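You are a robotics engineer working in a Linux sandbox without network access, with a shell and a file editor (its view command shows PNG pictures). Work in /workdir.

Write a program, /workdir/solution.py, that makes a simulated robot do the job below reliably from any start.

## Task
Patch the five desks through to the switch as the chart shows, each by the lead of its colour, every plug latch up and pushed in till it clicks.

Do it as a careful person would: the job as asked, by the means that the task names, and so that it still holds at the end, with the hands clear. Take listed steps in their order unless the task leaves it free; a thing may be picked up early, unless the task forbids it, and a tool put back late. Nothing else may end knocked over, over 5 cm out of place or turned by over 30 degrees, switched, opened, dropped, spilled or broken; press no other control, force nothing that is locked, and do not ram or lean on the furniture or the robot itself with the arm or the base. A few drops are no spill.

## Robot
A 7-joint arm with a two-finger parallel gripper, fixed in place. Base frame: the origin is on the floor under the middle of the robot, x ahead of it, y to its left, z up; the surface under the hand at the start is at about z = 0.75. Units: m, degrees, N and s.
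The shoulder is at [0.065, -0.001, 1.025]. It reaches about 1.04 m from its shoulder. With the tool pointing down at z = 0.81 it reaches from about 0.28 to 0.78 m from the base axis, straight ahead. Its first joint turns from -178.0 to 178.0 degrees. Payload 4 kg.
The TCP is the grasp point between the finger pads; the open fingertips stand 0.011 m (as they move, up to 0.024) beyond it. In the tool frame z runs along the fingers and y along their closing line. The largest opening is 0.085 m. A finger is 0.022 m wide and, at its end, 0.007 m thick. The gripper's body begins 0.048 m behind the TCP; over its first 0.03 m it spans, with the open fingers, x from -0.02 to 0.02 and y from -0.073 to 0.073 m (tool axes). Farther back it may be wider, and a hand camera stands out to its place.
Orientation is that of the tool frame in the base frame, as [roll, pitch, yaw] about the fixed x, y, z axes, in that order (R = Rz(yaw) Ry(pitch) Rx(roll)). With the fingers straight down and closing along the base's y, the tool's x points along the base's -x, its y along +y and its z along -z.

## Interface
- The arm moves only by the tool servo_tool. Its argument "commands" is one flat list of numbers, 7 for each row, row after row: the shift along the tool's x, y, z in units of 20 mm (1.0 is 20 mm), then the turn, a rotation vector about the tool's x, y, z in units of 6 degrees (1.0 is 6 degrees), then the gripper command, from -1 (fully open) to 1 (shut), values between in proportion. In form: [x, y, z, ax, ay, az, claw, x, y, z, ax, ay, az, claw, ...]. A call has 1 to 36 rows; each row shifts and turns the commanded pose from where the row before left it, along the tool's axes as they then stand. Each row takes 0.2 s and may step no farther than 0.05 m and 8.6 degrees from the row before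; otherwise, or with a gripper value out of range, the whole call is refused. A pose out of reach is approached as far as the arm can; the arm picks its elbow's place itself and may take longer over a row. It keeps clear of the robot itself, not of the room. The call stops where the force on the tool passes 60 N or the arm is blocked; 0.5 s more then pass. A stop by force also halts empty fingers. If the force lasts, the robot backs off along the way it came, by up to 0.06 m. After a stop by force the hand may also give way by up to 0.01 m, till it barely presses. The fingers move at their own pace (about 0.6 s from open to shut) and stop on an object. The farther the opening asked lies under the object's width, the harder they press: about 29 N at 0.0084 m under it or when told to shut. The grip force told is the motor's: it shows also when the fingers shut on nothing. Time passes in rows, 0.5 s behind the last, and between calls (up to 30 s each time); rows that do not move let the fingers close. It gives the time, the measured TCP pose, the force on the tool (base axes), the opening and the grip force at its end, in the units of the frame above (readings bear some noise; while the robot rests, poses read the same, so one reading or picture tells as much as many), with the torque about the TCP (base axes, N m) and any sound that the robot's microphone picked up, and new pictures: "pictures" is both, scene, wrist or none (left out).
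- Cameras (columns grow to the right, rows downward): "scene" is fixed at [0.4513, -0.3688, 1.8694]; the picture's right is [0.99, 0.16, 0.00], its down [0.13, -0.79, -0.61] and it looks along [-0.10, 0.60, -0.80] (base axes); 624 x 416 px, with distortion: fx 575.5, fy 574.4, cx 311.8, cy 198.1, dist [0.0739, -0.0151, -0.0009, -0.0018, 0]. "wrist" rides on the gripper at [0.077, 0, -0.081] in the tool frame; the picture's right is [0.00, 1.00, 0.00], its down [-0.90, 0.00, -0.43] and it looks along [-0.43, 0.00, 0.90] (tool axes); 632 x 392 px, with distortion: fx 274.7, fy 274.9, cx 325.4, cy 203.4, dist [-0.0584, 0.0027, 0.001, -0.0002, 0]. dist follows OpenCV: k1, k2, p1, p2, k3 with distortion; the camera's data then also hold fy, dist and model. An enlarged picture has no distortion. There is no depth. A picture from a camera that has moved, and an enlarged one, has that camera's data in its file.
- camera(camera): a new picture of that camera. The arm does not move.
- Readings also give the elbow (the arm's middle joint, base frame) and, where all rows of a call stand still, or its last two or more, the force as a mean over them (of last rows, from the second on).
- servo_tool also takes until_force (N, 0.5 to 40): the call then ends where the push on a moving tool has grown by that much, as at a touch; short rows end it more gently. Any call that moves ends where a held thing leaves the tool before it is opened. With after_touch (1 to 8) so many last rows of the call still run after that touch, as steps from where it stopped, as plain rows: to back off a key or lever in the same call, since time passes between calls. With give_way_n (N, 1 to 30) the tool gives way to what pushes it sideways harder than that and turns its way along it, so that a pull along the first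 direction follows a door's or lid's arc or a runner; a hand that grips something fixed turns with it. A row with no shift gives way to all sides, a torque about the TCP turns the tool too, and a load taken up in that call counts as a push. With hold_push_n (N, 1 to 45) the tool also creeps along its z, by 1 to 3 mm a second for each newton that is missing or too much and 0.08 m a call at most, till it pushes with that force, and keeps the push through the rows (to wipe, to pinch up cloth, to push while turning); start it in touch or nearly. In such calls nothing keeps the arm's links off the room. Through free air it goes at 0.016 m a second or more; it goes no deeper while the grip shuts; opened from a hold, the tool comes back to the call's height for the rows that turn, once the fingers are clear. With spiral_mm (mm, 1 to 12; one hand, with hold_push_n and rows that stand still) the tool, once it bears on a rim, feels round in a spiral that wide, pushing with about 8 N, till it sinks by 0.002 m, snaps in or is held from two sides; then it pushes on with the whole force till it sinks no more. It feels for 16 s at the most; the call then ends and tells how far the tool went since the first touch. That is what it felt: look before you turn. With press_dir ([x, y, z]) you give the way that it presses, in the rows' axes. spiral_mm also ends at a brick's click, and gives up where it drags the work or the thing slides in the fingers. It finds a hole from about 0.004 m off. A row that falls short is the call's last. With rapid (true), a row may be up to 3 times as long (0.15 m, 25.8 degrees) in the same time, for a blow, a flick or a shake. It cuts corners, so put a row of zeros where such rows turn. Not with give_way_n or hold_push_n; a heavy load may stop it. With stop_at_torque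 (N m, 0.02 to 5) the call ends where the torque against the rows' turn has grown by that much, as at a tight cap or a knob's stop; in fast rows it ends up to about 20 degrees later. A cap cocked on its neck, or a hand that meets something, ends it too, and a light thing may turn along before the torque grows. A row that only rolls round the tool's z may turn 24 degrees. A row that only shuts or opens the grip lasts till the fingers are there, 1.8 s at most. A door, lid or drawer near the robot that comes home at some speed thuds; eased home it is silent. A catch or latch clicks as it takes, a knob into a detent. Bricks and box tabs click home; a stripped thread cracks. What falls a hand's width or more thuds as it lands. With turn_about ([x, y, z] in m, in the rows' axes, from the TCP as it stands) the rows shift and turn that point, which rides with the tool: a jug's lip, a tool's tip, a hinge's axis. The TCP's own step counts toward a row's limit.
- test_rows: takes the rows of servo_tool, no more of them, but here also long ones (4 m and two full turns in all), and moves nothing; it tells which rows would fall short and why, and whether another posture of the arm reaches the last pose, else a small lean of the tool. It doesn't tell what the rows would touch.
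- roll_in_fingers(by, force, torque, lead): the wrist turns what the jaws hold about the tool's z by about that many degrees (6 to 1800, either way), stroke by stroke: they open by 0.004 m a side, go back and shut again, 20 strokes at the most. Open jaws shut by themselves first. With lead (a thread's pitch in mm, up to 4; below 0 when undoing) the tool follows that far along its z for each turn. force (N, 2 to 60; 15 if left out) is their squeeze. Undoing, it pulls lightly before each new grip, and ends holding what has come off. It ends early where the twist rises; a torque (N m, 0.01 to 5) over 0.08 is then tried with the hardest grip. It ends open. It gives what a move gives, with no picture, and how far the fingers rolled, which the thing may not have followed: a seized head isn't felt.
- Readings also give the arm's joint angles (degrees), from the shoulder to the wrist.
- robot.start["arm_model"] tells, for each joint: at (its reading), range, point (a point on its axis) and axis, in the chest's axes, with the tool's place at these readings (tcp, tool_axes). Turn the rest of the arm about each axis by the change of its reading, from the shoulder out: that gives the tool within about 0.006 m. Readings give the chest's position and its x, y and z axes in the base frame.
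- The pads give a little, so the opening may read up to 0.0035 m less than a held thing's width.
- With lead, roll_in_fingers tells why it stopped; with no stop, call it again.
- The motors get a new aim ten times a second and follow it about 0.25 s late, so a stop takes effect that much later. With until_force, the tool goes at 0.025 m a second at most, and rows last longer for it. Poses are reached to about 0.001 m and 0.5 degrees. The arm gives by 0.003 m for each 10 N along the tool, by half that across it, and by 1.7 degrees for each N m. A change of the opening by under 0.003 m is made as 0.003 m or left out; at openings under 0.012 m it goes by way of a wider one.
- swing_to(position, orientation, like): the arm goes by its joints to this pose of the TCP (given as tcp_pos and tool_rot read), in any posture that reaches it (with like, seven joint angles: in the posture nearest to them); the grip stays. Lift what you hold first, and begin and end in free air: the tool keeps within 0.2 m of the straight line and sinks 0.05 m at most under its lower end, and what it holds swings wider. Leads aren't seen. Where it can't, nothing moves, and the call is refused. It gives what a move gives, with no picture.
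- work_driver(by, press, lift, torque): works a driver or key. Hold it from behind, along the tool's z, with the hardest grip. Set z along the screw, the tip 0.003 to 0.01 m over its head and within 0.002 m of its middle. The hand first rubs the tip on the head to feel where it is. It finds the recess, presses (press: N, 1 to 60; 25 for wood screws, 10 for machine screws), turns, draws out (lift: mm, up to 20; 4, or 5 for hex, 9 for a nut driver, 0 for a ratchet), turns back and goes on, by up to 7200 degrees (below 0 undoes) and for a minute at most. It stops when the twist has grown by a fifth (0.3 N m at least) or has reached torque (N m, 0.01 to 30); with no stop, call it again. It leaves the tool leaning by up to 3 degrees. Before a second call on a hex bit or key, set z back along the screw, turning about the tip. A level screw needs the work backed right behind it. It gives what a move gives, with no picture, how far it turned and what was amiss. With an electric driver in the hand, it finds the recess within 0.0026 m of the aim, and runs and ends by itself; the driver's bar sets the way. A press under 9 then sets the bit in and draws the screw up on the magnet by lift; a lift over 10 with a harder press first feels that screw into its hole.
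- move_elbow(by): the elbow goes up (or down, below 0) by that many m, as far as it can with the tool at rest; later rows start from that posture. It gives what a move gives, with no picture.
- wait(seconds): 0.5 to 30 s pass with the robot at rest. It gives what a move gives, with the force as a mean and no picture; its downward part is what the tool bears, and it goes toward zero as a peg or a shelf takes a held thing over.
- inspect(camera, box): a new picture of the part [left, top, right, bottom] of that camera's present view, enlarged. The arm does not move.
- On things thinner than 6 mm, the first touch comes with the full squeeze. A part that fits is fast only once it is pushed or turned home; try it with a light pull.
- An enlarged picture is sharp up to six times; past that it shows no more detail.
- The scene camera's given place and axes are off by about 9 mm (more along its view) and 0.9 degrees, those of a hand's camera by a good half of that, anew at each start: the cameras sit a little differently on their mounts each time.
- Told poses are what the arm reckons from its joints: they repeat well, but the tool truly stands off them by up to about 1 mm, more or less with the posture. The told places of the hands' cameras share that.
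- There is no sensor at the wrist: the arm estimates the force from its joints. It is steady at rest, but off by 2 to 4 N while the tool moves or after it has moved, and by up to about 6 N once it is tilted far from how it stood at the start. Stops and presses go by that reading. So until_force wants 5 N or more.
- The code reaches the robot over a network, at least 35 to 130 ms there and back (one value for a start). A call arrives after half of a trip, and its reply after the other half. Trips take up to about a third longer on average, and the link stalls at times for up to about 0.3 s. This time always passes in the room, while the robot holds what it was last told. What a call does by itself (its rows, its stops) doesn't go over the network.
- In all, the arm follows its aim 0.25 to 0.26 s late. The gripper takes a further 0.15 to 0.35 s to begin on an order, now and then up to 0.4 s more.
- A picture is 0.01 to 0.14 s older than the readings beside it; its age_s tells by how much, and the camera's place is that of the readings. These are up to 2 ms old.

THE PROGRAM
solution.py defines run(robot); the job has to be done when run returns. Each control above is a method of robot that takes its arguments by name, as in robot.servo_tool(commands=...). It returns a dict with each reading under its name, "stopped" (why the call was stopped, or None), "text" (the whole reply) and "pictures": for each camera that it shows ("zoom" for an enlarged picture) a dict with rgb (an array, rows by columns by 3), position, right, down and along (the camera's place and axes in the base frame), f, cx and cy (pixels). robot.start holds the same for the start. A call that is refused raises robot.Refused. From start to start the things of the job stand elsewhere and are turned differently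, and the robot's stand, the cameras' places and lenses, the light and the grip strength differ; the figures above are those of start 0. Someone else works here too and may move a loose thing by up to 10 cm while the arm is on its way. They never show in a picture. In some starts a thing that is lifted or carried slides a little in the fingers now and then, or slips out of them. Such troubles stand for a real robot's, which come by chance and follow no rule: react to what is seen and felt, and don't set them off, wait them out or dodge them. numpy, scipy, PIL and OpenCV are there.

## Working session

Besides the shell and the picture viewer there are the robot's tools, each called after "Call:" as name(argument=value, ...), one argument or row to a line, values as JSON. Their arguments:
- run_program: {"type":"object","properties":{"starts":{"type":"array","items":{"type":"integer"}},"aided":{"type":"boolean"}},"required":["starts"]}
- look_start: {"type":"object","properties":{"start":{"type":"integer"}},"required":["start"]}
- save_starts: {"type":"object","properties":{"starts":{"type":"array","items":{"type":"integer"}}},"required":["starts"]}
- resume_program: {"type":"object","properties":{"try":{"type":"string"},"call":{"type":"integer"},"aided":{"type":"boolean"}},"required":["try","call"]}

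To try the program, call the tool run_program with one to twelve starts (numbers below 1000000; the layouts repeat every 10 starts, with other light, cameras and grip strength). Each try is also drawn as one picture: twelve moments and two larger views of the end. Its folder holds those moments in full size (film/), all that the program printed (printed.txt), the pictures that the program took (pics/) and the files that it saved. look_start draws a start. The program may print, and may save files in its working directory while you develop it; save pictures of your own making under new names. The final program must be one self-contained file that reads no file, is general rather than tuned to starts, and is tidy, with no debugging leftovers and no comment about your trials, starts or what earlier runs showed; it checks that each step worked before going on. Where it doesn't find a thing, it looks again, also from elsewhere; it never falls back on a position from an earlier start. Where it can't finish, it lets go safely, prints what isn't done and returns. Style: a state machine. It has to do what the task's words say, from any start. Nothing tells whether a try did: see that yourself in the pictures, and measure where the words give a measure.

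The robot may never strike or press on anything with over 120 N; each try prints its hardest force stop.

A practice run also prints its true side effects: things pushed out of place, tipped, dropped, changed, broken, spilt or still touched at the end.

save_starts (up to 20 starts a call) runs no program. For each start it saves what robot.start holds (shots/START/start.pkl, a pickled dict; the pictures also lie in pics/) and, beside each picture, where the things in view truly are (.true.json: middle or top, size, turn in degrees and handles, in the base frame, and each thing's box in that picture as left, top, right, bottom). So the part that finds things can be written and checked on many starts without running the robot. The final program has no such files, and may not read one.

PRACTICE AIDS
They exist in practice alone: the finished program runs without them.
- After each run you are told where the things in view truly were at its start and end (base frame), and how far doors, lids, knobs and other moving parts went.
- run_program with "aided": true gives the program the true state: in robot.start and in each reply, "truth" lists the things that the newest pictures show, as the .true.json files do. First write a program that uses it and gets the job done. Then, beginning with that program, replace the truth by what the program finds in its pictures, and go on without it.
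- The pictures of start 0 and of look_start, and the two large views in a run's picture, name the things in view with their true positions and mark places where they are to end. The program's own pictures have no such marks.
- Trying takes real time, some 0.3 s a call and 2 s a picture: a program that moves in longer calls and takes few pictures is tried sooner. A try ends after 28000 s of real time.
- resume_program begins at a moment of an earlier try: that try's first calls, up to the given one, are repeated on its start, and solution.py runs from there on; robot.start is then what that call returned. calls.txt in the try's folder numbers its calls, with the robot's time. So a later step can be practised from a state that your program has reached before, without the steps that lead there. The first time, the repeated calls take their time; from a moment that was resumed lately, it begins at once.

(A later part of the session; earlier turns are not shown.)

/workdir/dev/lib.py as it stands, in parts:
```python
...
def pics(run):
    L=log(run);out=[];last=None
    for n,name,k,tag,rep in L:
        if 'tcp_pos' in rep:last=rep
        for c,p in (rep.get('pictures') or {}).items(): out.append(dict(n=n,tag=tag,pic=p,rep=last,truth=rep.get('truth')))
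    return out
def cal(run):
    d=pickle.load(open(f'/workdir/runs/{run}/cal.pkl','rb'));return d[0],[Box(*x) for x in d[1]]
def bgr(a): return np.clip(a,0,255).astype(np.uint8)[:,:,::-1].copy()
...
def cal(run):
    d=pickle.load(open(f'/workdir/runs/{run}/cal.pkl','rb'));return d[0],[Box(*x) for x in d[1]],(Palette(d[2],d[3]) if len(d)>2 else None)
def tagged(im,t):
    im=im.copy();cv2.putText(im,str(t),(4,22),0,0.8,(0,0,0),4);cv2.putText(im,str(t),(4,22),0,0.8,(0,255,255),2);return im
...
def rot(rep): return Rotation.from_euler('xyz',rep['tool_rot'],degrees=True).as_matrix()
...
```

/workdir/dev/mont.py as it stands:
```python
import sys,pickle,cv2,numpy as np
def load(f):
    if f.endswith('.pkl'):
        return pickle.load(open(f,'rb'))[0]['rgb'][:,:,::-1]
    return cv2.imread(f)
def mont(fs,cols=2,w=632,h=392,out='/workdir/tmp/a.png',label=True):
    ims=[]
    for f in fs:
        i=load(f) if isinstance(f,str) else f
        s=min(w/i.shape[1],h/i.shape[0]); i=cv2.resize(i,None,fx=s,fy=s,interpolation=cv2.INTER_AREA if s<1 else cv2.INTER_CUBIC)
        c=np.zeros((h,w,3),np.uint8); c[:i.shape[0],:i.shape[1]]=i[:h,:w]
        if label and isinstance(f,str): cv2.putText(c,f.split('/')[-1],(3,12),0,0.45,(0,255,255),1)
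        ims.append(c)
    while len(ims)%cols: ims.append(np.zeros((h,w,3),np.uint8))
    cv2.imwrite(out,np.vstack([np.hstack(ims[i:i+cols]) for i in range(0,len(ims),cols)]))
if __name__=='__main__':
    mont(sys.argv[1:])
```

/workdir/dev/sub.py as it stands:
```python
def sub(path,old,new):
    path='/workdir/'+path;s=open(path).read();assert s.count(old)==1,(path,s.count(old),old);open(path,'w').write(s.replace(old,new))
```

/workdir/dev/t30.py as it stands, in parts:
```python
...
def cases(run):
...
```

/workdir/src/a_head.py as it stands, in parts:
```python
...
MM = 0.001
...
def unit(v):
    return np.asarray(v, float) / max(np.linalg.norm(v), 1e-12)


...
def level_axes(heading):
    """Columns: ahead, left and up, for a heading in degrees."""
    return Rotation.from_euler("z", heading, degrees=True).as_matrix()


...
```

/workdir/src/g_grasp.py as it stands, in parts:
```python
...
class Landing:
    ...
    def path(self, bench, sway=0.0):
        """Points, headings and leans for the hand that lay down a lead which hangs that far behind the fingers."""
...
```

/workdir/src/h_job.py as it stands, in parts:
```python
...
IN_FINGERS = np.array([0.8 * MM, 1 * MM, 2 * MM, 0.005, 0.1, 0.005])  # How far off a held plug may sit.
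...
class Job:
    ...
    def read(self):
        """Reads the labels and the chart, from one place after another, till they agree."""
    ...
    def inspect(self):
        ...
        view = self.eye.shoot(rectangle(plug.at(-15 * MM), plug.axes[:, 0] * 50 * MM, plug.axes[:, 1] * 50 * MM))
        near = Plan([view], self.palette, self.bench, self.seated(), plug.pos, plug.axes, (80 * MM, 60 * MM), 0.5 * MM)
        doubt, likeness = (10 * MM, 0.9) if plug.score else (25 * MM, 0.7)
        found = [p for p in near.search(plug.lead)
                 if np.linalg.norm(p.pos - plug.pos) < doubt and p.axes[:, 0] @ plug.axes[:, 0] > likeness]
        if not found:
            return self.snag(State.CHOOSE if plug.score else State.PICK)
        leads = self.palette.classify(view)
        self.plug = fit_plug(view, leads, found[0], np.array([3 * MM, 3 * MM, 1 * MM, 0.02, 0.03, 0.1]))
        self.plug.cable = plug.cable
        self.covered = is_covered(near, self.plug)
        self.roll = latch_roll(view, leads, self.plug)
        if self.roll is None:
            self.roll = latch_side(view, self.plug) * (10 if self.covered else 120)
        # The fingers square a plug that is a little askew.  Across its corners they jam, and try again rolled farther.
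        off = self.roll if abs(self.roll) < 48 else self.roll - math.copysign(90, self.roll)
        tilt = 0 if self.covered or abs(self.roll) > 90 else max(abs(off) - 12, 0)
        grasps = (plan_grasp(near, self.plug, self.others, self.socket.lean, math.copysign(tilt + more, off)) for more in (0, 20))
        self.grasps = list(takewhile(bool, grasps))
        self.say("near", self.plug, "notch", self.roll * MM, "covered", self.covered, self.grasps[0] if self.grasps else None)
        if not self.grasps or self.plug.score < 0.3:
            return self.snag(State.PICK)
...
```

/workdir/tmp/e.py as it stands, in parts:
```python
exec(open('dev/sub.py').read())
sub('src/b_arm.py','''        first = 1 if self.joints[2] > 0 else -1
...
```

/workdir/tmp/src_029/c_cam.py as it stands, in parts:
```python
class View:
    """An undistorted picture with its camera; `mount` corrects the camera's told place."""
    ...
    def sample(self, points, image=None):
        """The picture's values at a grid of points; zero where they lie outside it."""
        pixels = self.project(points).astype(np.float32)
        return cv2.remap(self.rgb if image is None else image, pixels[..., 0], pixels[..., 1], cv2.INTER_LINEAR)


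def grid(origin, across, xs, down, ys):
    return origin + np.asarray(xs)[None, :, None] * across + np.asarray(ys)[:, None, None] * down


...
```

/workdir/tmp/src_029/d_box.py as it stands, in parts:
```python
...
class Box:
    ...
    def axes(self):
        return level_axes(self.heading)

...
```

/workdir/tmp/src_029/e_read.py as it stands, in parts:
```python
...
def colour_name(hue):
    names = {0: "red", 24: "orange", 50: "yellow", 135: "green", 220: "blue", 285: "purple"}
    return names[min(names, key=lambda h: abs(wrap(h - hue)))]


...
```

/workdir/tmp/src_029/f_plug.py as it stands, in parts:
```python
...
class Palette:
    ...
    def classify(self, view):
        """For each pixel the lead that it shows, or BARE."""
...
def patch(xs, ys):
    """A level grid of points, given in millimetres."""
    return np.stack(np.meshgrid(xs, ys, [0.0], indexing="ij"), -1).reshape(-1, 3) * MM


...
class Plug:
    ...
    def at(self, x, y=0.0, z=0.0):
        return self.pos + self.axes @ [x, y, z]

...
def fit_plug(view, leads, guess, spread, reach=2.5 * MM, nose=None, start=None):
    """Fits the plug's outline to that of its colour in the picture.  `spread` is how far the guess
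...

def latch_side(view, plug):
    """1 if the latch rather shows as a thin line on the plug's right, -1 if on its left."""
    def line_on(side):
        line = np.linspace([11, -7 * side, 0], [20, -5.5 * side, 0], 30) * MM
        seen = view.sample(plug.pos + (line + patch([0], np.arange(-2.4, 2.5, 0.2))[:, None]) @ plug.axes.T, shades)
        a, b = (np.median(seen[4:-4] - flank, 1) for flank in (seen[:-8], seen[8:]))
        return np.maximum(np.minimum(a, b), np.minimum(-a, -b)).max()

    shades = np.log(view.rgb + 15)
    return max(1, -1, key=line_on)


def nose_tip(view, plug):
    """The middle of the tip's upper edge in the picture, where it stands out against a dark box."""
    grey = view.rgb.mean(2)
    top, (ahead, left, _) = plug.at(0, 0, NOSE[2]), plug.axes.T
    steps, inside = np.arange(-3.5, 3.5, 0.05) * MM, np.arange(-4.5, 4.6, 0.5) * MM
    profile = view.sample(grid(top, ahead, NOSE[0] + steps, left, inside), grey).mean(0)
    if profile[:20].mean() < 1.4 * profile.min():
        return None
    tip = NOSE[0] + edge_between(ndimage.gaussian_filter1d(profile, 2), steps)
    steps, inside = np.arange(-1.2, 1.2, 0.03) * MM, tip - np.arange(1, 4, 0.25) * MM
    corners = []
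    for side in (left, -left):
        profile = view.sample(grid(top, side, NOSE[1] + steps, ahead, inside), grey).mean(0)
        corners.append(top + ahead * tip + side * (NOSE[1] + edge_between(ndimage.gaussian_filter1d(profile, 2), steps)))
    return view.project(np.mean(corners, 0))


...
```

```bash
cd /workdir && python3 - <<'E'
exec(open('/workdir/dev/lib.py').read())
import re
ims=[]
for run,ks in (('032_start252',(158,160,162,258)),('032_start212',(145,147,149)),('032_start242',(148,150)),('032_start208',(261,323))):
    P=pics(run);m,B,pal=cal(run);t=open(f'runs/{run}/notes.txt').read()
    for k in ks:
        mm=min(re.finditer(r'\[(\d+)\] near P\d\(([-\d.]+),([-\d.]+),([-\d.]+) y([-\d.]+).*notch (\S+)',t),key=lambda mm:abs(int(mm[1])-k))
        p=[p for p in P if p['n']==int(mm[1])][0];v=View(p['pic'],m);pos=np.array([float(mm[i]) for i in(2,3,4)]);A=level_axes(float(mm[5]))
        im=bgr(v.sample(grid(pos,-A[:,1],np.arange(-15,15,0.12)*MM,-A[:,0],np.arange(-36,16,0.12)*MM))*1.3)
        ims.append(tagged(im,f"{run[-2:]}:{mm[1]} {float(mm[6])*1e3:.0f}"))
mont(ims,6,250,433)
E
```

```text
(no output)
```

View /workdir/tmp/a.png

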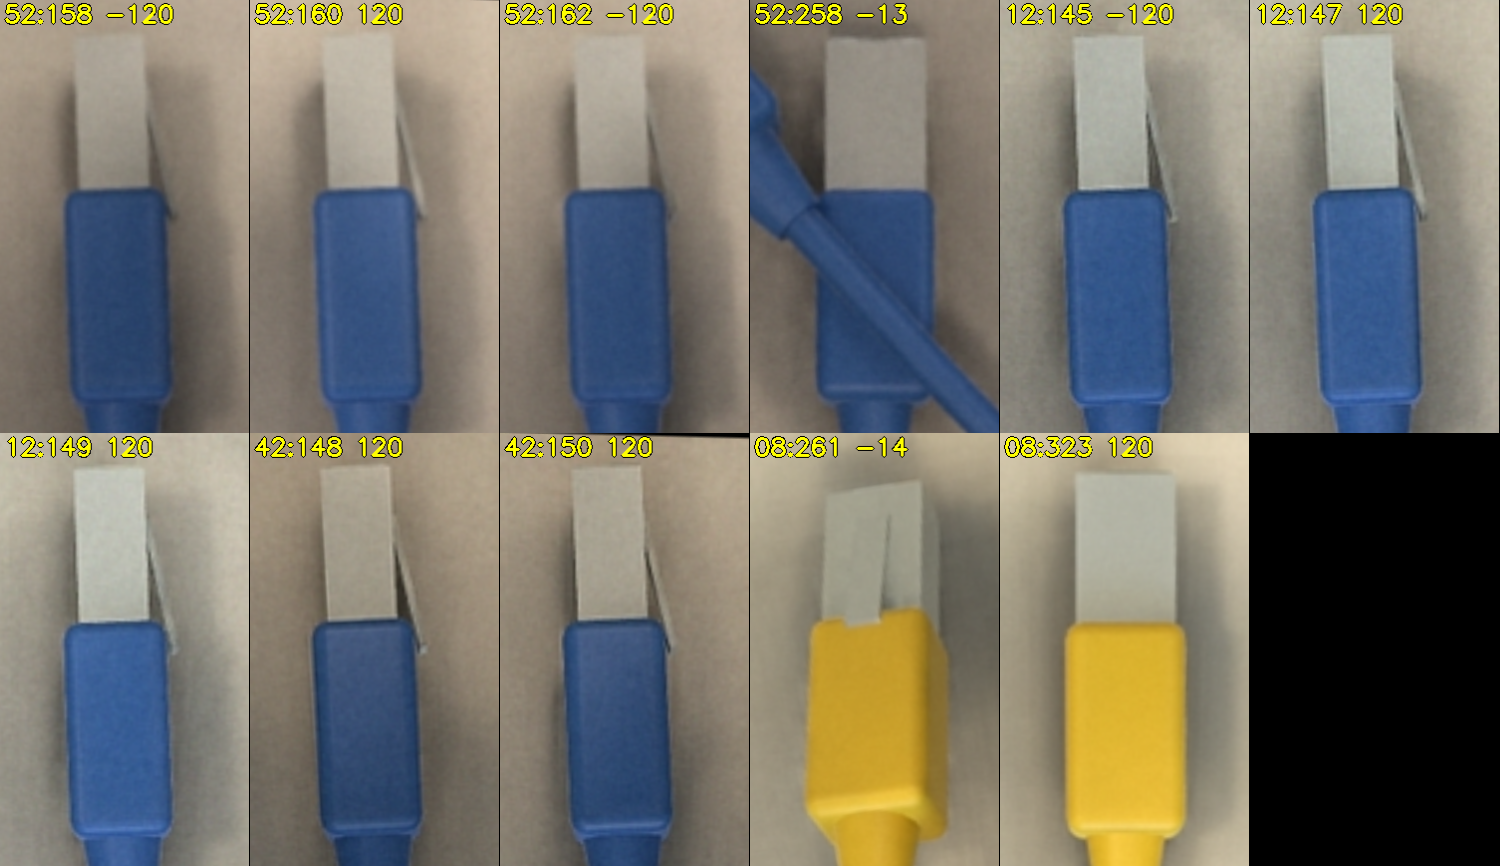

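```bash
cd /workdir && awk '/^\[256\]/{f=1} /^\[301\]/{f=0} f' runs/032_start252/notes.txt | cut -c1-170; awk '/^\[259\]/{f=1} /^\[321\]/{f=0} f' runs/032_start208/notes.txt | cut -c1-170; sed -n '/^def boot_shapes/,/^def latch_roll/p' src/f_plug.py
```

```text
[256] t=621 INSPECT blue lead in 008 P1(0.5909,0.0947,0.7564 y-60.0 p0.0 r0.0 s0.92)
    [258] near P1(0.5883,0.0951,0.7567 y-64.4 p0.3 r0.2 s0.66) notch -0.0134 covered False G(gap22 roll-1 run0)
        truth-est [ 0.5 -0.2 -0.7] yaw 179.4 tilt 90 q [ -10   46  -30   77 -156  -63  -83]
    [262] touched 0.0029
    [264] shut 0.0139 [0.0001 0.     0.0034]
    [265] pinned False
    [265] detour [-35, -166] [0, 6]
   [267] STOP stopped in row 7: the held thing left the tool; the commanded pose is now the measured one
    [269] carried [ 3.5  2.  -2.6] 0.0151
    [270] align P1(0.3345,0.5331,0.7846 y45.9 p5.4 r0.2 s0.41) [-0.  -0.3  4.3] True False 0.0000
        truth-est [ 2.4  0.9 -4. ] yaw -179.3 tilt 89 q [  42   61  -47   71 -136  -66  -46]
    [272] met -0.0015
    [273] ENTER -> ENTER
    [275] met 0.0041
    [276] pressed 17 0.0042 [-16.8  -2.7   9. ] 
    [277] pressed 24 0.0042 [-22.8  -5.4  11.9] 
    [278] pressed 31 0.0048 [-29.4  -3.3  11.7] 
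    [279] pressed 38 0.0056 [-35.7   2.5  13.2] 
    [280] home 0.0057 [-30.9  -3.9  11.8]
    [285] seat P1(0.3575,0.5575,0.7804 y44.3 p-0.0 r-0.0 s0.18) [0.8741 0.3776 0.0119] 0.0020
    [287] seat P1(0.3609,0.5574,0.7804 y44.9 p-0.1 r0.1 s0.10) [ 3.3 -2.1  0. ] 0.0020
    [289] seat P1(0.3569,0.5577,0.7804 y46.1 p0.0 r-0.2 s0.14) [0.6418 0.8852 0.0049] 0.0020
    [289] RELEASE -> CHOOSE
    [294] order 1 [12.0] [12.0] [(0, set()), (1, set()), (2, {3}), (3, {2}), (4, set())]
[294] t=714 INSPECT blue lead in 008 P1(0.3450,0.5685,0.7564 y45.0 p0.0 r0.0 s0.88)
        truth-est [ -6.4 -15.2  22.6] yaw 176.0 tilt 92 q [  51   68  -48   37 -136  -87  -32]
    [296] INSPECT -> CHOOSE
    [301] order 1 [12.0] [12.0] [(0, set()), (1, set()), (2, {3}), (3, {2}), (4, set())]
    [301] hoist 1 False
[259] t=611 INSPECT yellow lead in 2 P0(0.2574,0.6286,0.7556 y145.0 p0.0 r0.0 s0.97)
    [261] near P0(0.2575,0.6194,0.7560 y135.8 p0.2 r-1.0 s0.38) notch -0.0142 covered False G(gap22 roll-10 run0)
        truth-est [-1.  -1.1 11. ] yaw 5.2 tilt 68 q [  62   70  -62   40 -124  -89   49]
    [264] touched -0.0011
    [266] shut 0.0140 [0.0004 0.0004 0.0001]
    [267] pinned False
    [267] detour [0, 46]
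    [270] carried [ 0.4 -1.3 -0.7] 0.0140
    [271] align P0(0.4764,0.3928,0.7839 y44.7 p-6.3 r0.1 s0.53) [ 1.1 -0.6  4.6] True [ 0.   0.2 -0.3] 0.0000
        truth-est [-1.4 -0.3  4.9] yaw 0.8 tilt 68 q [  20   59  -49   77 -134  -64  -29]
    [273] met 0.0027
    [274] spiral 0.0061
    [276] pressed 17 0.0072 [-18.4  -5.6   0.9] 
    [277] pressed 24 0.0088 [-23.4  -5.2   4.2] 
    [278] pressed 31 0.0185 [-29.2  -5.5   8.4] 
    [279] pressed 38 0.0180 [-31.8  -1.7   6.8] 
    [280] home 0.0185 [-29.6  -4.3   7.3]
    [283] unhook [-14.5 -92.7  61.8] [ 0.6 -0.5  1.1]
   [287] SHORT ['row 5 (row 5: joint 4, 6 at its end (1 is at the shoulder); short by 0.011 m and 1.0 degre']
    [291] seat P0(0.4959,0.4137,0.7796 y47.0 p-0.0 r-0.1 s0.46) [-3.2  0.3  0. ] 0.0000
    [291] RELEASE -> REGRIP
    [294] REGRIP -> PUSH
    [295] pressed 17 0.0115 [-16.4  -2.8   6.6] 
    [296] pressed 24 0.0138 [-24.2  -2.9   9.5] 
    [297] pressed 31 0.0238 [-26.7  -2.6  12.8] 
    [298] pressed 38 0.0234 [-34.9   1.5  13.7] 
   [299] STOP stopped in row 9: the arm was blocked (hand on something outside); the commanded pose is now the measured one
    [299] pressed 45 0.0219 [-3.5 -1.9  2.9] 
    [300] home 0.0221 [-0.9 -2.2  1.5]
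    [305] seat P0(0.4984,0.4157,0.7796 y45.2 p0.0 r-0.0 s0.00) [0. 0. 0.] 0.0000
    [307] seat P0(0.4984,0.4157,0.7796 y45.2 p-0.0 r0.0 s0.00) [-0.  0. -0.] 0.0000
    [309] seat P0(0.4984,0.4157,0.7796 y45.2 p0.0 r-0.0 s0.00) [-0.  0.  0.] 0.0000
    [309] RELEASE -> CHOOSE
    [314] order 0 4 1 [6.0, 0.1, 0.0] [6.0, 0.1, 0.0] [(0, set()), (1, set()), (2, set()), (3, {2}), (4, set())]
[314] t=755 INSPECT yellow lead in 007 P0(0.4560,0.4369,0.7556 y-10.0 p0.0 r0.0 s0.59)
        truth-est [22.9 -2.3  0.4] yaw 177.0 tilt 90 q [  27   57  -41   61 -145  -73  -74]
    [316] INSPECT -> CHOOSE
    [321] order 0 4 1 [6.0, 0.1, 0.0] [6.0, 0.1, 0.0] [(0, set()), (1, set()), (2, set()), (3, {2}), (4, set())]
def boot_shapes():
    """Points on the skin of the boot, of its tail and of the first bit of cable: three convex parts."""
    radius = 1.5 * MM
    ball = np.array([unit(np.array(v) - 1.0) for v in np.ndindex(3, 3, 3) if v != (1, 1, 1)]) * radius
    boot = (block(np.zeros(3), np.eye(3), radius - BOOT, BOOT - radius)[:, None] + ball).reshape(-1, 3)
    turn = np.linspace(0, 2 * np.pi, 16, endpoint=False)

    def ring(x, r):
        return np.column_stack([np.full(16, x), r * np.cos(turn), r * np.sin(turn)])

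    return [boot, np.vstack([ring(-BOOT[0], 4.8 * MM), ring(TAIL, 3.2 * MM)]),
            np.vstack([ring(TAIL, 2.3 * MM), ring(TAIL - 12 * MM, 2.3 * MM)])]


BOOT_SHAPES = boot_shapes()


def outside(pixels, shape):
    """How far the pixels lie outside the convex hull of the shape; below zero inside."""
    hull = shape[cv2.convexHull(shape.astype(np.float32), returnPoints=False)[:, 0]]
    edge = np.roll(hull, -1, 0) - hull
    normal = edge[:, ::-1] * [1, -1] / np.linalg.norm(edge, axis=1, keepdims=True)
    return (pixels @ normal.T - (hull * normal).sum(1)).max(1)


def fit_plug(view, leads, guess, spread, reach=2.5 * MM, nose=None, start=None):
    """Fits the plug's outline to that of its colour in the picture.  `spread` is how far the guess
    may be off (three shifts, three turns, in its own axes); `nose` may give the pixel of the middle
    of its tip's upper edge.  The score is the share of the boot's outline that the picture bears out."""
    def posed(x):
        return Plug(guess.lead, guess.at(*x[:3]), guess.axes @ Rotation.from_rotvec(x[3:6]).as_matrix())

    def distances(x, pixels):
        plug = posed(x)
        return np.min([outside(pixels, view.project(plug.pos + s @ plug.axes.T)) for s in BOOT_SHAPES], 0) * pixel + x[6]

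    def residuals(x, pixels, limit):
        misses = np.tanh(distances(x, pixels) / limit) * limit / (0.2 * MM) * math.sqrt(pixel / (8 * MM))
        parts = [misses, x[:6] / spread, [x[6] / (0.3 * MM)]]
        if nose is not None:
            parts.append((view.project(posed(x).at(NOSE[0], 0, NOSE[2])) - nose) * pixel / (0.07 * MM))
        return np.concatenate(parts)

    own = np.uint8(leads == guess.lead)
    outlines, _ = cv2.findContours(cv2.morphologyEx(own, cv2.MORPH_CLOSE, np.ones((3, 3))), cv2.RETR_LIST, cv2.CHAIN_APPROX_NONE)
    if not outlines:
        return Plug(guess.lead, guess.pos, guess.axes)
    rim = np.concatenate(outlines)[:, 0]
    foreign = cv2.dilate(np.uint8((leads >= 0) & (leads != guess.lead)), np.ones((5, 5)))
    rim = rim[(foreign[rim[:, 1], rim[:, 0]] == 0) & (rim > 0).all(1) & (rim < np.array(own.shape[::-1]) - 1).all(1)].astype(float)
    pixel = (guess.pos - view.pos) @ view.axes[:, 2] / view.f
    x = np.zeros(7)
    if start is not None:
        x[:6] = *((start.pos - guess.pos) @ guess.axes), *Rotation.from_matrix(guess.axes.T @ start.axes).as_rotvec()
    for limit in (reach, reach / 2, 0.6 * MM):
        near = rim[np.abs(distances(x, rim)) < 1.5 * limit]
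        x = least_squares(residuals, x, args=(near, limit), x_scale=[MM, MM, MM, 0.05, 0.05, 0.05, MM], max_nfev=12).x
    plug = posed(x)
    outline = cv2.convexHull(view.project(plug.pos + BOOT_SHAPES[0] @ plug.axes.T).astype(np.float32))
    on_boot = np.abs(outside(rim, outline[:, 0].astype(float)) * pixel + x[6]) < 0.5 * MM
    plug.score = on_boot.sum() / cv2.arcLength(outline, True)
    return plug


def latch_roll(view, leads, plug):
```

```bash
cd /workdir && cat dev/t30.py; grep -h -A1 "align P" runs/02[4-9]*/notes.txt runs/032*/notes.txt | grep -o "tilt [0-9]*" | awk '{d=$2-90; if(d<0)d=-d; b=(d<5)?0:(d<10)?5:(d<15)?10:15; c[b]++} END{for(k in c)print k,c[k]}'; for r in runs/02[4-9]* runs/032*; do grep -A1 "align P" $r/notes.txt | paste - - - | awk -v r=${r#runs/} '{for(i=1;i<=NF;i++) if($i=="tilt") t=$(i+1); if (t!="" && (t>99||t<81)) printf "%s:%s t%s %s; ", r,$1,t,$5; t=""}'; done
```

```text
# in-hand fits against the truth
exec(open('/workdir/dev/lib.py').read())
import os
from multiprocessing import Pool
cv2.setNumThreads(1)
def cases(run):
    f=f'/workdir/tmp/al_{run}.pkl'
    if os.path.exists(f): return pickle.load(open(f,'rb'))
    P=pics(run);S=states(run);out=[]
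    for i,st in enumerate(S):
        if st[1]=='ALIGN' and S[i-1][1]=='CARRY':
            p=[q for q in P if q['n']==st[0]+1]
            if p: out.append((st,p[0]))
    pickle.dump(out,open(f,'wb'));return out
def old(v,leads,guess):
    rough=fit_plug(v,leads,guess,2*IN_FINGERS,reach=6*MM);nose=nose_tip(v,rough);return fit_plug(v,leads,guess,IN_FINGERS,nose=nose,start=rough),nose
def n1(v,leads,guess):
    rough=fit_plug(v,leads,guess,2*IN_FINGERS,reach=6*MM)
    for start in (rough,guess):
        nose=nose_tip(v,start)
        if nose is not None: break
    return fit_plug(v,leads,guess,IN_FINGERS,nose=nose,start=start),nose
def n2(v,leads,guess):
    k=round(2*MM*v.f/((guess.pos-v.pos)@v.axes[:,2]))|1
    leads=np.where((leads==guess.lead)&(cv2.morphologyEx(np.uint8(leads==guess.lead),cv2.MORPH_OPEN,cv2.getStructuringElement(cv2.MORPH_ELLIPSE,(k,k)))==0),BARE,leads)
    return n1(v,leads,guess)
def one(run):
    m,B,pal=cal(run);rows=[]
    for st,p in cases(run):
        R=rot(p['rep']);pos=np.array(p['rep']['tcp_pos']);l,b,k,_,_=[s for s in st[3] if s[4]][0]
        held=st[2]['held'];guess=Plug(l,pos+R@held[0],R@held[1]);v=View(p['pic'],m);leads=pal.classify(v)
        c=[t for t in p['truth'] or [] if t['name']==colour_name(pal.hues[l])+' plug']
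        if not c: continue
        t=min(c,key=lambda t:np.linalg.norm(t['centre']-guess.pos))
        if np.linalg.norm(t['centre']-guess.pos)>0.02: continue
        plug,nose=globals()[sys.argv[1]](v,leads,guess)
        rows.append((run[-3:],st[0],l,nose is not None,plug.score,(t['centre']-plug.at(3.9e-3))@plug.axes*1e3,(t['centre']-guess.at(3.9e-3))@guess.axes*1e3,np.degrees(np.arcsin(-plug.axes[2,0])),90-t['tilt']))
    return rows
if __name__=='__main__':
    rows=sum(Pool(2).map(one,[os.path.basename(r) for a in sys.argv[2:] for r in sorted(glob.glob(f'/workdir/runs/{a}*'))]),[])
    E=np.array([r[5] for r in rows]);G=np.array([r[6] for r in rows]);pe=np.array([r[7]-r[8] for r in rows])
    print(len(rows),'err mean',E.mean(0),'sd',E.std(0),'guess mad',np.median(G,0),np.median(abs(G-np.median(G,0)),0)*1.48,'pitch',pe.mean().round(1),pe.std().round(1),'nonose',sum(not r[3] for r in rows))
    for r in rows:
        if abs(r[5][2])>2.5 or not r[3] or abs(r[7]-r[8])>7: print(*r[:4],round(r[4],2),r[5].round(1),'guess',r[6].round(1),round(r[7]),r[8])
0 604
5 41
10 7
15 10
024_start112:[196] t79 p10.1; 025_start132:[537] t77 p8.0; 027_start142:[204] t80 p9.2; 028_start168:[273] t102 p-13.2; 028_start168:[469] t80 p8.8; 029_start182:[403] t109 p-0.7; 029_start182:[408] t121 p-3.3; 029_start182:[645] t110 p-6.0; 029_start182:[650] t105 p-14.1; 029_start183:[219] t102 p-11.0; 029_start188:[248] t79 p9.7; 029_start192:[564] t114 p-7.0; 029_start192:[569] t106 p-18.1; 029_start192:[591] t112 p-22.5; 029_start192:[613] t113 p-8.6; 029_start192:[618] t106 p-18.8; 032_start208:[271] t68 p-6.3; 
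```

```bash
cd /workdir && cat > dev/t39.py <<'E'
# multi-start in-hand fits
src=open('/workdir/dev/t30.py').read();exec(src[:src.index('def old')])
def one(run):
    m,B,pal=cal(run);rows=[]
    for st,p in cases(run):
        R=rot(p['rep']);pos=np.array(p['rep']['tcp_pos']);l,b,k,_,_=[s for s in st[3] if s[4]][0]
        held=st[2]['held'];guess=Plug(l,pos+R@held[0],R@held[1]);v=View(p['pic'],m);leads=pal.classify(v)
        c=[t for t in p['truth'] or [] if t['name']==colour_name(pal.hues[l])+' plug']
        if not c: continue
        t=min(c,key=lambda t:np.linalg.norm(t['centre']-guess.pos))
        if np.linalg.norm(t['centre']-guess.pos)>0.02: continue
        rough=fit_plug(v,leads,guess,2*IN_FINGERS,reach=6*MM)
        dz=((rough.pos-guess.pos)@guess.axes)[2]/MM
        if abs(dz)<2.5 and abs(t['tilt']-90)<10: rows.append(None);continue
        pit=lambda q:round(np.degrees(np.arcsin(-q.axes[2,0])))
        out=f"{run[-3:]}:{st[0]} true p{90-t['tilt']} z{((t['centre']-guess.at(3.9e-3))@guess.axes)[2]/MM:.0f} | p{pit(rough)} z{dz:.0f} s{rough.score:.2f} n{int(nose_tip(v,rough) is not None)}"
        for pitch in (-22,22):
            g=Plug(l,guess.at(0,0,8*MM),guess.axes@Rotation.from_euler('y',pitch,degrees=True).as_matrix())
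            q=fit_plug(v,leads,g,2*IN_FINGERS,reach=6*MM)
            out+=f" | p{pit(q)} z{((q.pos-guess.pos)@guess.axes)[2]/MM:.0f} s{q.score:.2f} n{int(nose_tip(v,q) is not None)}"
        rows.append(out)
    return rows
if __name__=='__main__':
    rows=sum(Pool(2).map(one,[os.path.basename(r) for a in sys.argv[1:] for r in sorted(glob.glob(f'/workdir/runs/{a}*'))]),[])
    print(len(rows));print('\n'.join(filter(None,rows)))
E
time python3 dev/t39.py 028 029 032
```

```text
296
161:374 true p0 z-0 | p-20 z9 s0.47 n0 | p-24 z15 s0.51 n0 | p-13 z13 s0.58 n0
162:151 true p-3 z-0 | p-7 z-3 s0.74 n1 | p-10 z-3 s0.74 n1 | p-2 z1 s0.73 n1
162:246 true p-2 z8 | p-7 z4 s0.65 n1 | p-13 z4 s0.67 n1 | p-3 z6 s0.66 n1
162:319 true p1 z-0 | p-2 z3 s0.58 n1 | p-33 z1 s0.63 n0 | p5 z6 s0.61 n1
162:434 true p-2 z8 | p-10 z4 s0.62 n1 | p-42 z6 s0.64 n0 | p-4 z6 s0.64 n1
168:272 true p-12 z5 | p-19 z3 s0.69 n1 | p-48 z4 s0.65 n1 | p-11 z5 s0.66 n1
168:468 true p10 z3 | p5 z1 s0.69 n1 | p-39 z1 s0.66 n0 | p9 z4 s0.70 n1
172:309 true p-3 z-2 | p-11 z-3 s0.57 n1 | p-42 z-1 s0.51 n1 | p-1 z1 s0.57 n1
182:394 true p0 z0 | p9 z8 s0.69 n0 | p-29 z7 s0.63 n1 | p11 z9 s0.70 n0
182:644 true p-20 z7 | p-7 z5 s0.49 n0 | p-45 z7 s0.57 n1 | p0 z7 s0.45 n0
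183:218 true p-12 z-1 | p-13 z-1 s0.65 n1 | p-20 z-1 s0.64 n1 | p-5 z2 s0.63 n1
188:247 true p11 z3 | p6 z1 s0.61 n1 | p5 z1 s0.62 n1 | p10 z4 s0.66 n1
192:563 true p-24 z5 | p-6 z3 s0.49 n0 | p-45 z5 s0.61 n1 | p4 z6 s0.49 n0
192:590 true p-22 z6 | p-13 z4 s0.55 n1 | p-34 z5 s0.55 n1 | p2 z6 s0.48 n0
192:612 true p-23 z7 | p-11 z3 s0.51 n0 | p-46 z6 s0.61 n1 | p2 z6 s0.48 n0
205:88 true p0 z0 | p-18 z8 s0.45 n0 | p-22 z16 s0.49 n1 | p-12 z13 s0.57 n0
208:270 true p22 z10 | p-3 z4 s0.62 n1 | p-32 z4 s0.66 n0 | p6 z7 s0.60 n0
209:86 true p0 z-0 | p-20 z8 s0.46 n0 | p-27 z15 s0.53 n0 | p-16 z13 s0.52 n0
212:240 true p0 z-0 | p-18 z8 s0.47 n0 | p-25 z17 s0.55 n1 | p-14 z14 s0.60 n1
242:238 true p-2 z-0 | p-20 z7 s0.41 n1 | p-23 z15 s0.53 n1 | p-14 z13 s0.57 n1
242:262 true p1 z-0 | p-20 z7 s0.40 n0 | p-25 z16 s0.46 n1 | p-14 z13 s0.48 n0
252:269 true p1 z-0 | p4 z7 s0.46 n1 | p-18 z17 s0.38 n0 | p4 z8 s0.49 n0
real	0m16.119s
user	0m28.103s
sys	0m2.970s
```

```bash
cd /workdir && cat > dev/t40.py <<'E'
# close looks: cache and free fits
exec(open('/workdir/dev/lib.py').read())
import os,re
from multiprocessing import Pool
cv2.setNumThreads(1)
def cases(run):
    f=f'/workdir/tmp/in_{run}.pkl'
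    if os.path.exists(f): return pickle.load(open(f,'rb'))
    t=open(f'/workdir/runs/{run}/notes.txt').read();out=[];P=None
    for mm in re.finditer(r'\[(\d+)\] near P(\d)\(([-\d.]+),([-\d.]+),([-\d.]+) y([-\d.]+) .* s([\d.]+)\) notch (\S+) covered (\w+).*\n *truth-est \[ *(\S+) +(\S+) +(\S+) *\] yaw (\S+) tilt (\d+).*\n(?:.*touched.*\n.*shut (\S+))?',t):
        d=dict(run=run,n=int(mm[1]),lead=int(mm[2]),pos=np.array([float(mm[i]) for i in(3,4,5)]),yaw=float(mm[6]),score=float(mm[7]),roll=float(mm[8])*1e3,cov=mm[9]=='True',dz=float(mm[12]),dyaw=float(mm[13]),pitch=90-int(mm[14]),gap=float(mm[15] or 0)*1e3)
        if d['score']<0.72 or abs(d['pitch'])>6 or abs(d['roll'])>40:
            P=P or pics(run);d['pic']=[p for p in P if p['n']==d['n']][0]['pic']
        out.append(d)
    pickle.dump(out,open(f,'wb'));return out
def one(run):
    m,B,pal=cal(run);rows=[]
    for d in cases(run):
        if 'pic' in d and not 11.5<d['gap']<12.5 and (d['score']<0.66 or abs(d['pitch'])>10):
            v=View(d['pic'],m);leads=pal.classify(v);g=Plug(d['lead'],d['pos'],level_axes(d['yaw']))
            q=max((fit_plug(v,leads,Plug(g.lead,g.pos+unit(v.pos-g.pos)*z*MM,g.axes@Rotation.from_euler('y',p,degrees=True).as_matrix()),np.array([3*MM,3*MM,6*MM,0.3,0.2,0.15])) for p,z in((-18,5),(0,0),(18,9))),key=lambda q:q.score)
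            rows.append((d['pitch'],f"{run[-3:]}:{d['n']} p{d['pitch']} z{d['dz']:.0f} s{d['score']:.2f} r{d['roll']:.0f}{' cov'*d['cov']}|p{np.degrees(np.arcsin(-q.axes[2,0])):.0f} z{(q.pos-g.pos)[2]/MM:.0f} s{q.score:.2f}"))
    return rows
def runs(): return [os.path.basename(r) for a in sys.argv[1:] for r in sorted(glob.glob(f'/workdir/runs/{a}*'))]
if __name__=='__main__':
    rows=sorted(sum(Pool(2).map(one,runs()),[]));print(';  '.join(r[1] for r in rows))
E
time python3 dev/t40.py 025 027 028 029 032
```

```text
192:553 p-24 z8 s0.42 r40|p-12 z-0 s0.75;  192:581 p-24 z8 s0.37 r34|p-18 z2 s0.71;  192:603 p-24 z9 s0.36 r30|p-22 z4 s0.72;  182:632 p-22 z8 s0.35 r-20|p-10 z6 s0.73;  182:569 p-21 z15 s0.35 r-11|p-10 z5 s0.61;  146:336 p-14 z6 s0.13 r-120|p-6 z3 s0.14;  146:835 p-13 z6 s0.20 r-120|p-3 z2 s0.19;  165:676 p-13 z10 s0.85 r-120|p-10 z11 s0.83;  165:678 p-13 z10 s0.86 r-120|p-11 z11 s0.83;  175:657 p-11 z8 s0.84 r-120|p-13 z10 s0.83;  175:661 p-11 z8 s0.86 r-120|p-10 z9 s0.85;  252:332 p-11 z3 s0.85 r-120|p-9 z5 s0.83;  252:334 p-11 z3 s0.85 r-120|p-2 z3 s0.84;  252:314 p-2 z22 s0.44 r2|p-14 z13 s0.43;  146:884 p-1 z2 s0.19 r-120|p-0 z-2 s0.28;  120:320 p0 z0 s0.44 r-120|p-3 z0 s0.48;  120:396 p0 z-0 s0.42 r2 cov|p-12 z8 s0.40;  120:413 p0 z0 s0.60 r-2 cov|p1 z1 s0.60;  122:192 p0 z0 s0.65 r-1|p-2 z3 s0.64;  122:224 p0 z-0 s0.59 r-1 cov|p-5 z6 s0.57;  122:269 p0 z2 s0.49 r16|p-5 z13 s0.70;  123:280 p0 z-0 s0.54 r0|p-7 z5 s0.53;  126:286 p0 z0 s0.57 r-1 cov|p-3 z2 s0.57;  128:327 p0 z0 s0.55 r0|p-6 z5 s0.55;  129:350 p0 z-0 s0.60 r10 cov|p-0 z2 s0.59;  130:301 p0 z-0 s0.35 r120|p-9 z5 s0.39;  130:319 p0 z0 s0.52 r0 cov|p3 z-3 s0.52;  142:427 p0 z2 s0.41 r27|p5 z8 s0.78;  146:273 p0 z0 s0.61 r-1 cov|p2 z2 s0.61;  149:328 p0 z-0 s0.59 r13 cov|p-0 z1 s0.59;  162:340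 p0 z0 s0.32 r106|p-3 z-0 s0.33;  166:215 p0 z0 s0.62 r-2 cov|p-5 z4 s0.61;  168:241 p0 z0 s0.57 r106|p-1 z1 s0.57;  182:348 p0 z0 s0.50 r-18 cov|p-1 z1 s0.50;  182:366 p0 z0 s0.56 r-10 cov|p0 z2 s0.55;  182:384 p0 z0 s0.58 r10 cov|p-2 z2 s0.58;  182:662 p0 z3 s0.54 r-25|p3 z6 s0.77;  183:187 p0 z0 s0.65 r0|p-0 z1 s0.65;  184:254 p0 z-0 s0.53 r-120|p-1 z2 s0.53;  185:247 p0 z1 s0.45 r120|p-5 z4 s0.46;  186:209 p0 z0 s0.61 r0 cov|p-1 z1 s0.61;  186:99 p0 z0 s0.58 r-1|p-2 z2 s0.57;  192:489 p0 z2 s0.41 r1 cov|p1 z3 s0.41;  212:112 p0 z-0 s0.62 r-0|p1 z1 s0.61;  212:145 p0 z1 s0.43 r-120|p2 z1 s0.46;  212:147 p0 z1 s0.46 r120|p-2 z0 s0.47;  232:113 p0 z0 s0.58 r-1|p-0 z2 s0.58;  242:148 p0 z1 s0.42 r120|p-2 z1 s0.43;  242:150 p0 z1 s0.46 r120|p-7 z5 s0.45;  252:158 p0 z0 s0.43 r-120|p0 z5 s0.41;  252:160 p0 z0 s0.45 r120|p-2 z1 s0.44;  187:200 p1 z2 s0.45 r16|p-0 z3 s0.65;  195:546 p1 z2 s0.43 r120|p-2 z5 s0.82;  195:550 p1 z2 s0.44 r120|p5 z9 s0.79;  207:200 p2 z2 s0.47 r14|p-0 z3 s0.60;  145:173 p4 z2 s0.48 r120|p-1 z4 s0.46;  162:422 p4 z14 s0.55 r22|p7 z15 s0.67;  167:451 p4 z1 s0.56 r1|p3 z0 s0.55;  172:180 p4 z2 s0.41 r-15|p-7 z9 s0.54;  188:358 p4 z2 s0.59 r-20|p4 z3 s0.68;  130:344 p5 z3 s0.35 r18 cov|p-9 z8 s0.54;  195:581 p6 z3 s0.45 r120|p-5 z2 s0.46;  127:465 p9 z26 s0.49 r120|p-19 z21 s0.50;  188:236 p11 z3 s0.81 r-2|p5 z3 s0.79;  195:415 p11 z2 s0.82 r-120|p7 z7 s0.84;  195:419 p11 z2 s0.83 r120|p8 z5 s0.85;  120:438 p12 z6 s0.33 r-36|p11 z9 s0.71;  142:194 p13 z4 s0.77 r2|p6 z4 s0.79;  132:524 p14 z4 s0.71 r8|p13 z8 s0.79;  145:197 p16 z7 s0.40 r120|p0 z2 s0.43;  208:261 p22 z11 s0.38 r-14|p15 z8 s0.80;  127:502 p23 z8 s0.78 r-120|p11 z3 s0.81;  127:488 p24 z12 s0.74 r120|p11 z7 s0.78;  182:519 p63 z-93 s0.16 r5|p-21 z11 s0.20;  182:534 p63 z-94 s0.20 r5|p3 z4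 s0.21;  182:504 p65 z-90 s0.22 r3|p18 z8 s0.22
real	0m9.788s
user	0m15.897s
sys	0m1.659s
```

```bash
cd /workdir && cat > tmp/ed.py <<'E'
exec(open('dev/sub.py').read())
f='src/f_plug.py';s=open(f).read()
a=s.index('def latch_side(');b=s.index('def nose_tip(')
open('tmp/old_side.py','w').write(s[a:b].replace('latch_side','old_side'))
s=s[:a]+'''def latch_side(view, leads, plug):
    """1 if the latch rather shows as a thin, slanting line on the plug's right, -1 if on its left."""
    def line_on(side):
        line = np.linspace([13, -6.4 * side, 0], [19, -5.15 * side, 0], 30) * MM
        seen = view.sample(plug.pos + (line + patch([0], np.arange(-1.2, 1.3, 0.15))[:, None]) @ plug.axes.T, shades)
        a, b = (np.median(seen[4:-4] - flank, 1) for flank in (seen[:-8], seen[8:]))
        return np.maximum(np.minimum(a, b), np.minimum(-a, -b)).max()

    on_its_side = replace(plug, axes=plug.axes[:, [0, 2, 1]] * [1, 1, -1])
    fitted, shades = fit_plug(view, leads, on_its_side, ON_TABLE), np.log(view.rgb + 15)
    plug = Plug(plug.lead, fitted.pos, level_axes(fitted.heading))
    return max(1, -1, key=line_on)


'''+s[b:]
open(f,'w').write(s)
E
python3 tmp/ed.py; sed -n 1,4p src/f_plug.py; sed -n 42,56p src/f_plug.py
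python3 - <<'E'
exec(open('/workdir/dev/sub.py').read())
s=open('/workdir/src/f_plug.py').read().split('\n')
k=next(i for i,l in enumerate(s) if not l.strip())
s.insert(k,'ON_TABLE = np.array([3 * MM, 3 * MM, 1 * MM, 0.02, 0.03, 0.1])  # How far off a plug may lie from where the plan has it.')
open('/workdir/src/f_plug.py','w').write('\n'.join(s))
sub('/workdir/src/h_job.py','found[0], np.array([3 * MM, 3 * MM, 1 * MM, 0.02, 0.03, 0.1]))','found[0], ON_TABLE)')
sub('/workdir/src/h_job.py','latch_side(view, self.plug)','latch_side(view, leads, self.plug)')
E
cat > dev/t41.py <<'E'
src=open('/workdir/dev/t40.py').read();exec(src[:src.index("if __name__")]);exec(open('/workdir/tmp/old_side.py').read())
ims=[]
for run in runs():
    m,B,pal=cal(run)
    for d in cases(run):
        if 'pic' in d and (11.5<d['gap']<12.5 or abs(d['roll'])==120 and 0.4<d['score']<0.48 and d['dz']<1.5 and run[:3]=='032'):
            v=View(d['pic'],m);leads=pal.classify(v);g=Plug(d['lead'],d['pos'],level_axes(d['yaw']));A=g.axes
            im=bgr(v.sample(grid(g.pos,-A[:,1],np.arange(-12,12,0.15)*MM,-A[:,0],np.arange(-30,-3,0.15)*MM))*1.3)
            ims.append(tagged(im,f"{'LR'[old_side(v,g)>0]}  {'LR'[latch_side(v,leads,g)>0]} {d['roll']:.0f}"))
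mont(ims,10,160,180)
E
python3 dev/t41.py 024 025 027 028 029 032
```

```text
BARE, HIDDEN = -1, -2
LINK = 4 * MM


@dataclass(eq=False)
class Plug:
    lead: int
    pos: np.ndarray
    axes: np.ndarray
    score: float = 0.0
    cable: np.ndarray = None
    unseen: float = 0.0

    @property
    def heading(self):
        return bearing(self.axes[:, 0])

    def at(self, x, y=0.0, z=0.0):
        return self.pos + self.axes @ [x, y, z]Traceback (most recent call last):
  File "<stdin>", line 6, in <module>
  File "<string>", line 2, in sub
FileNotFoundError: [Errno 2] No such file or directory: '/workdir//workdir/src/h_job.py'
Traceback (most recent call last):
  File "/workdir/dev/t41.py", line 5, in <module>
    for d in cases(run):
             ~~~~~^^^^^
  File "<string>", line 13, in cases
IndexError: list index out of range
```

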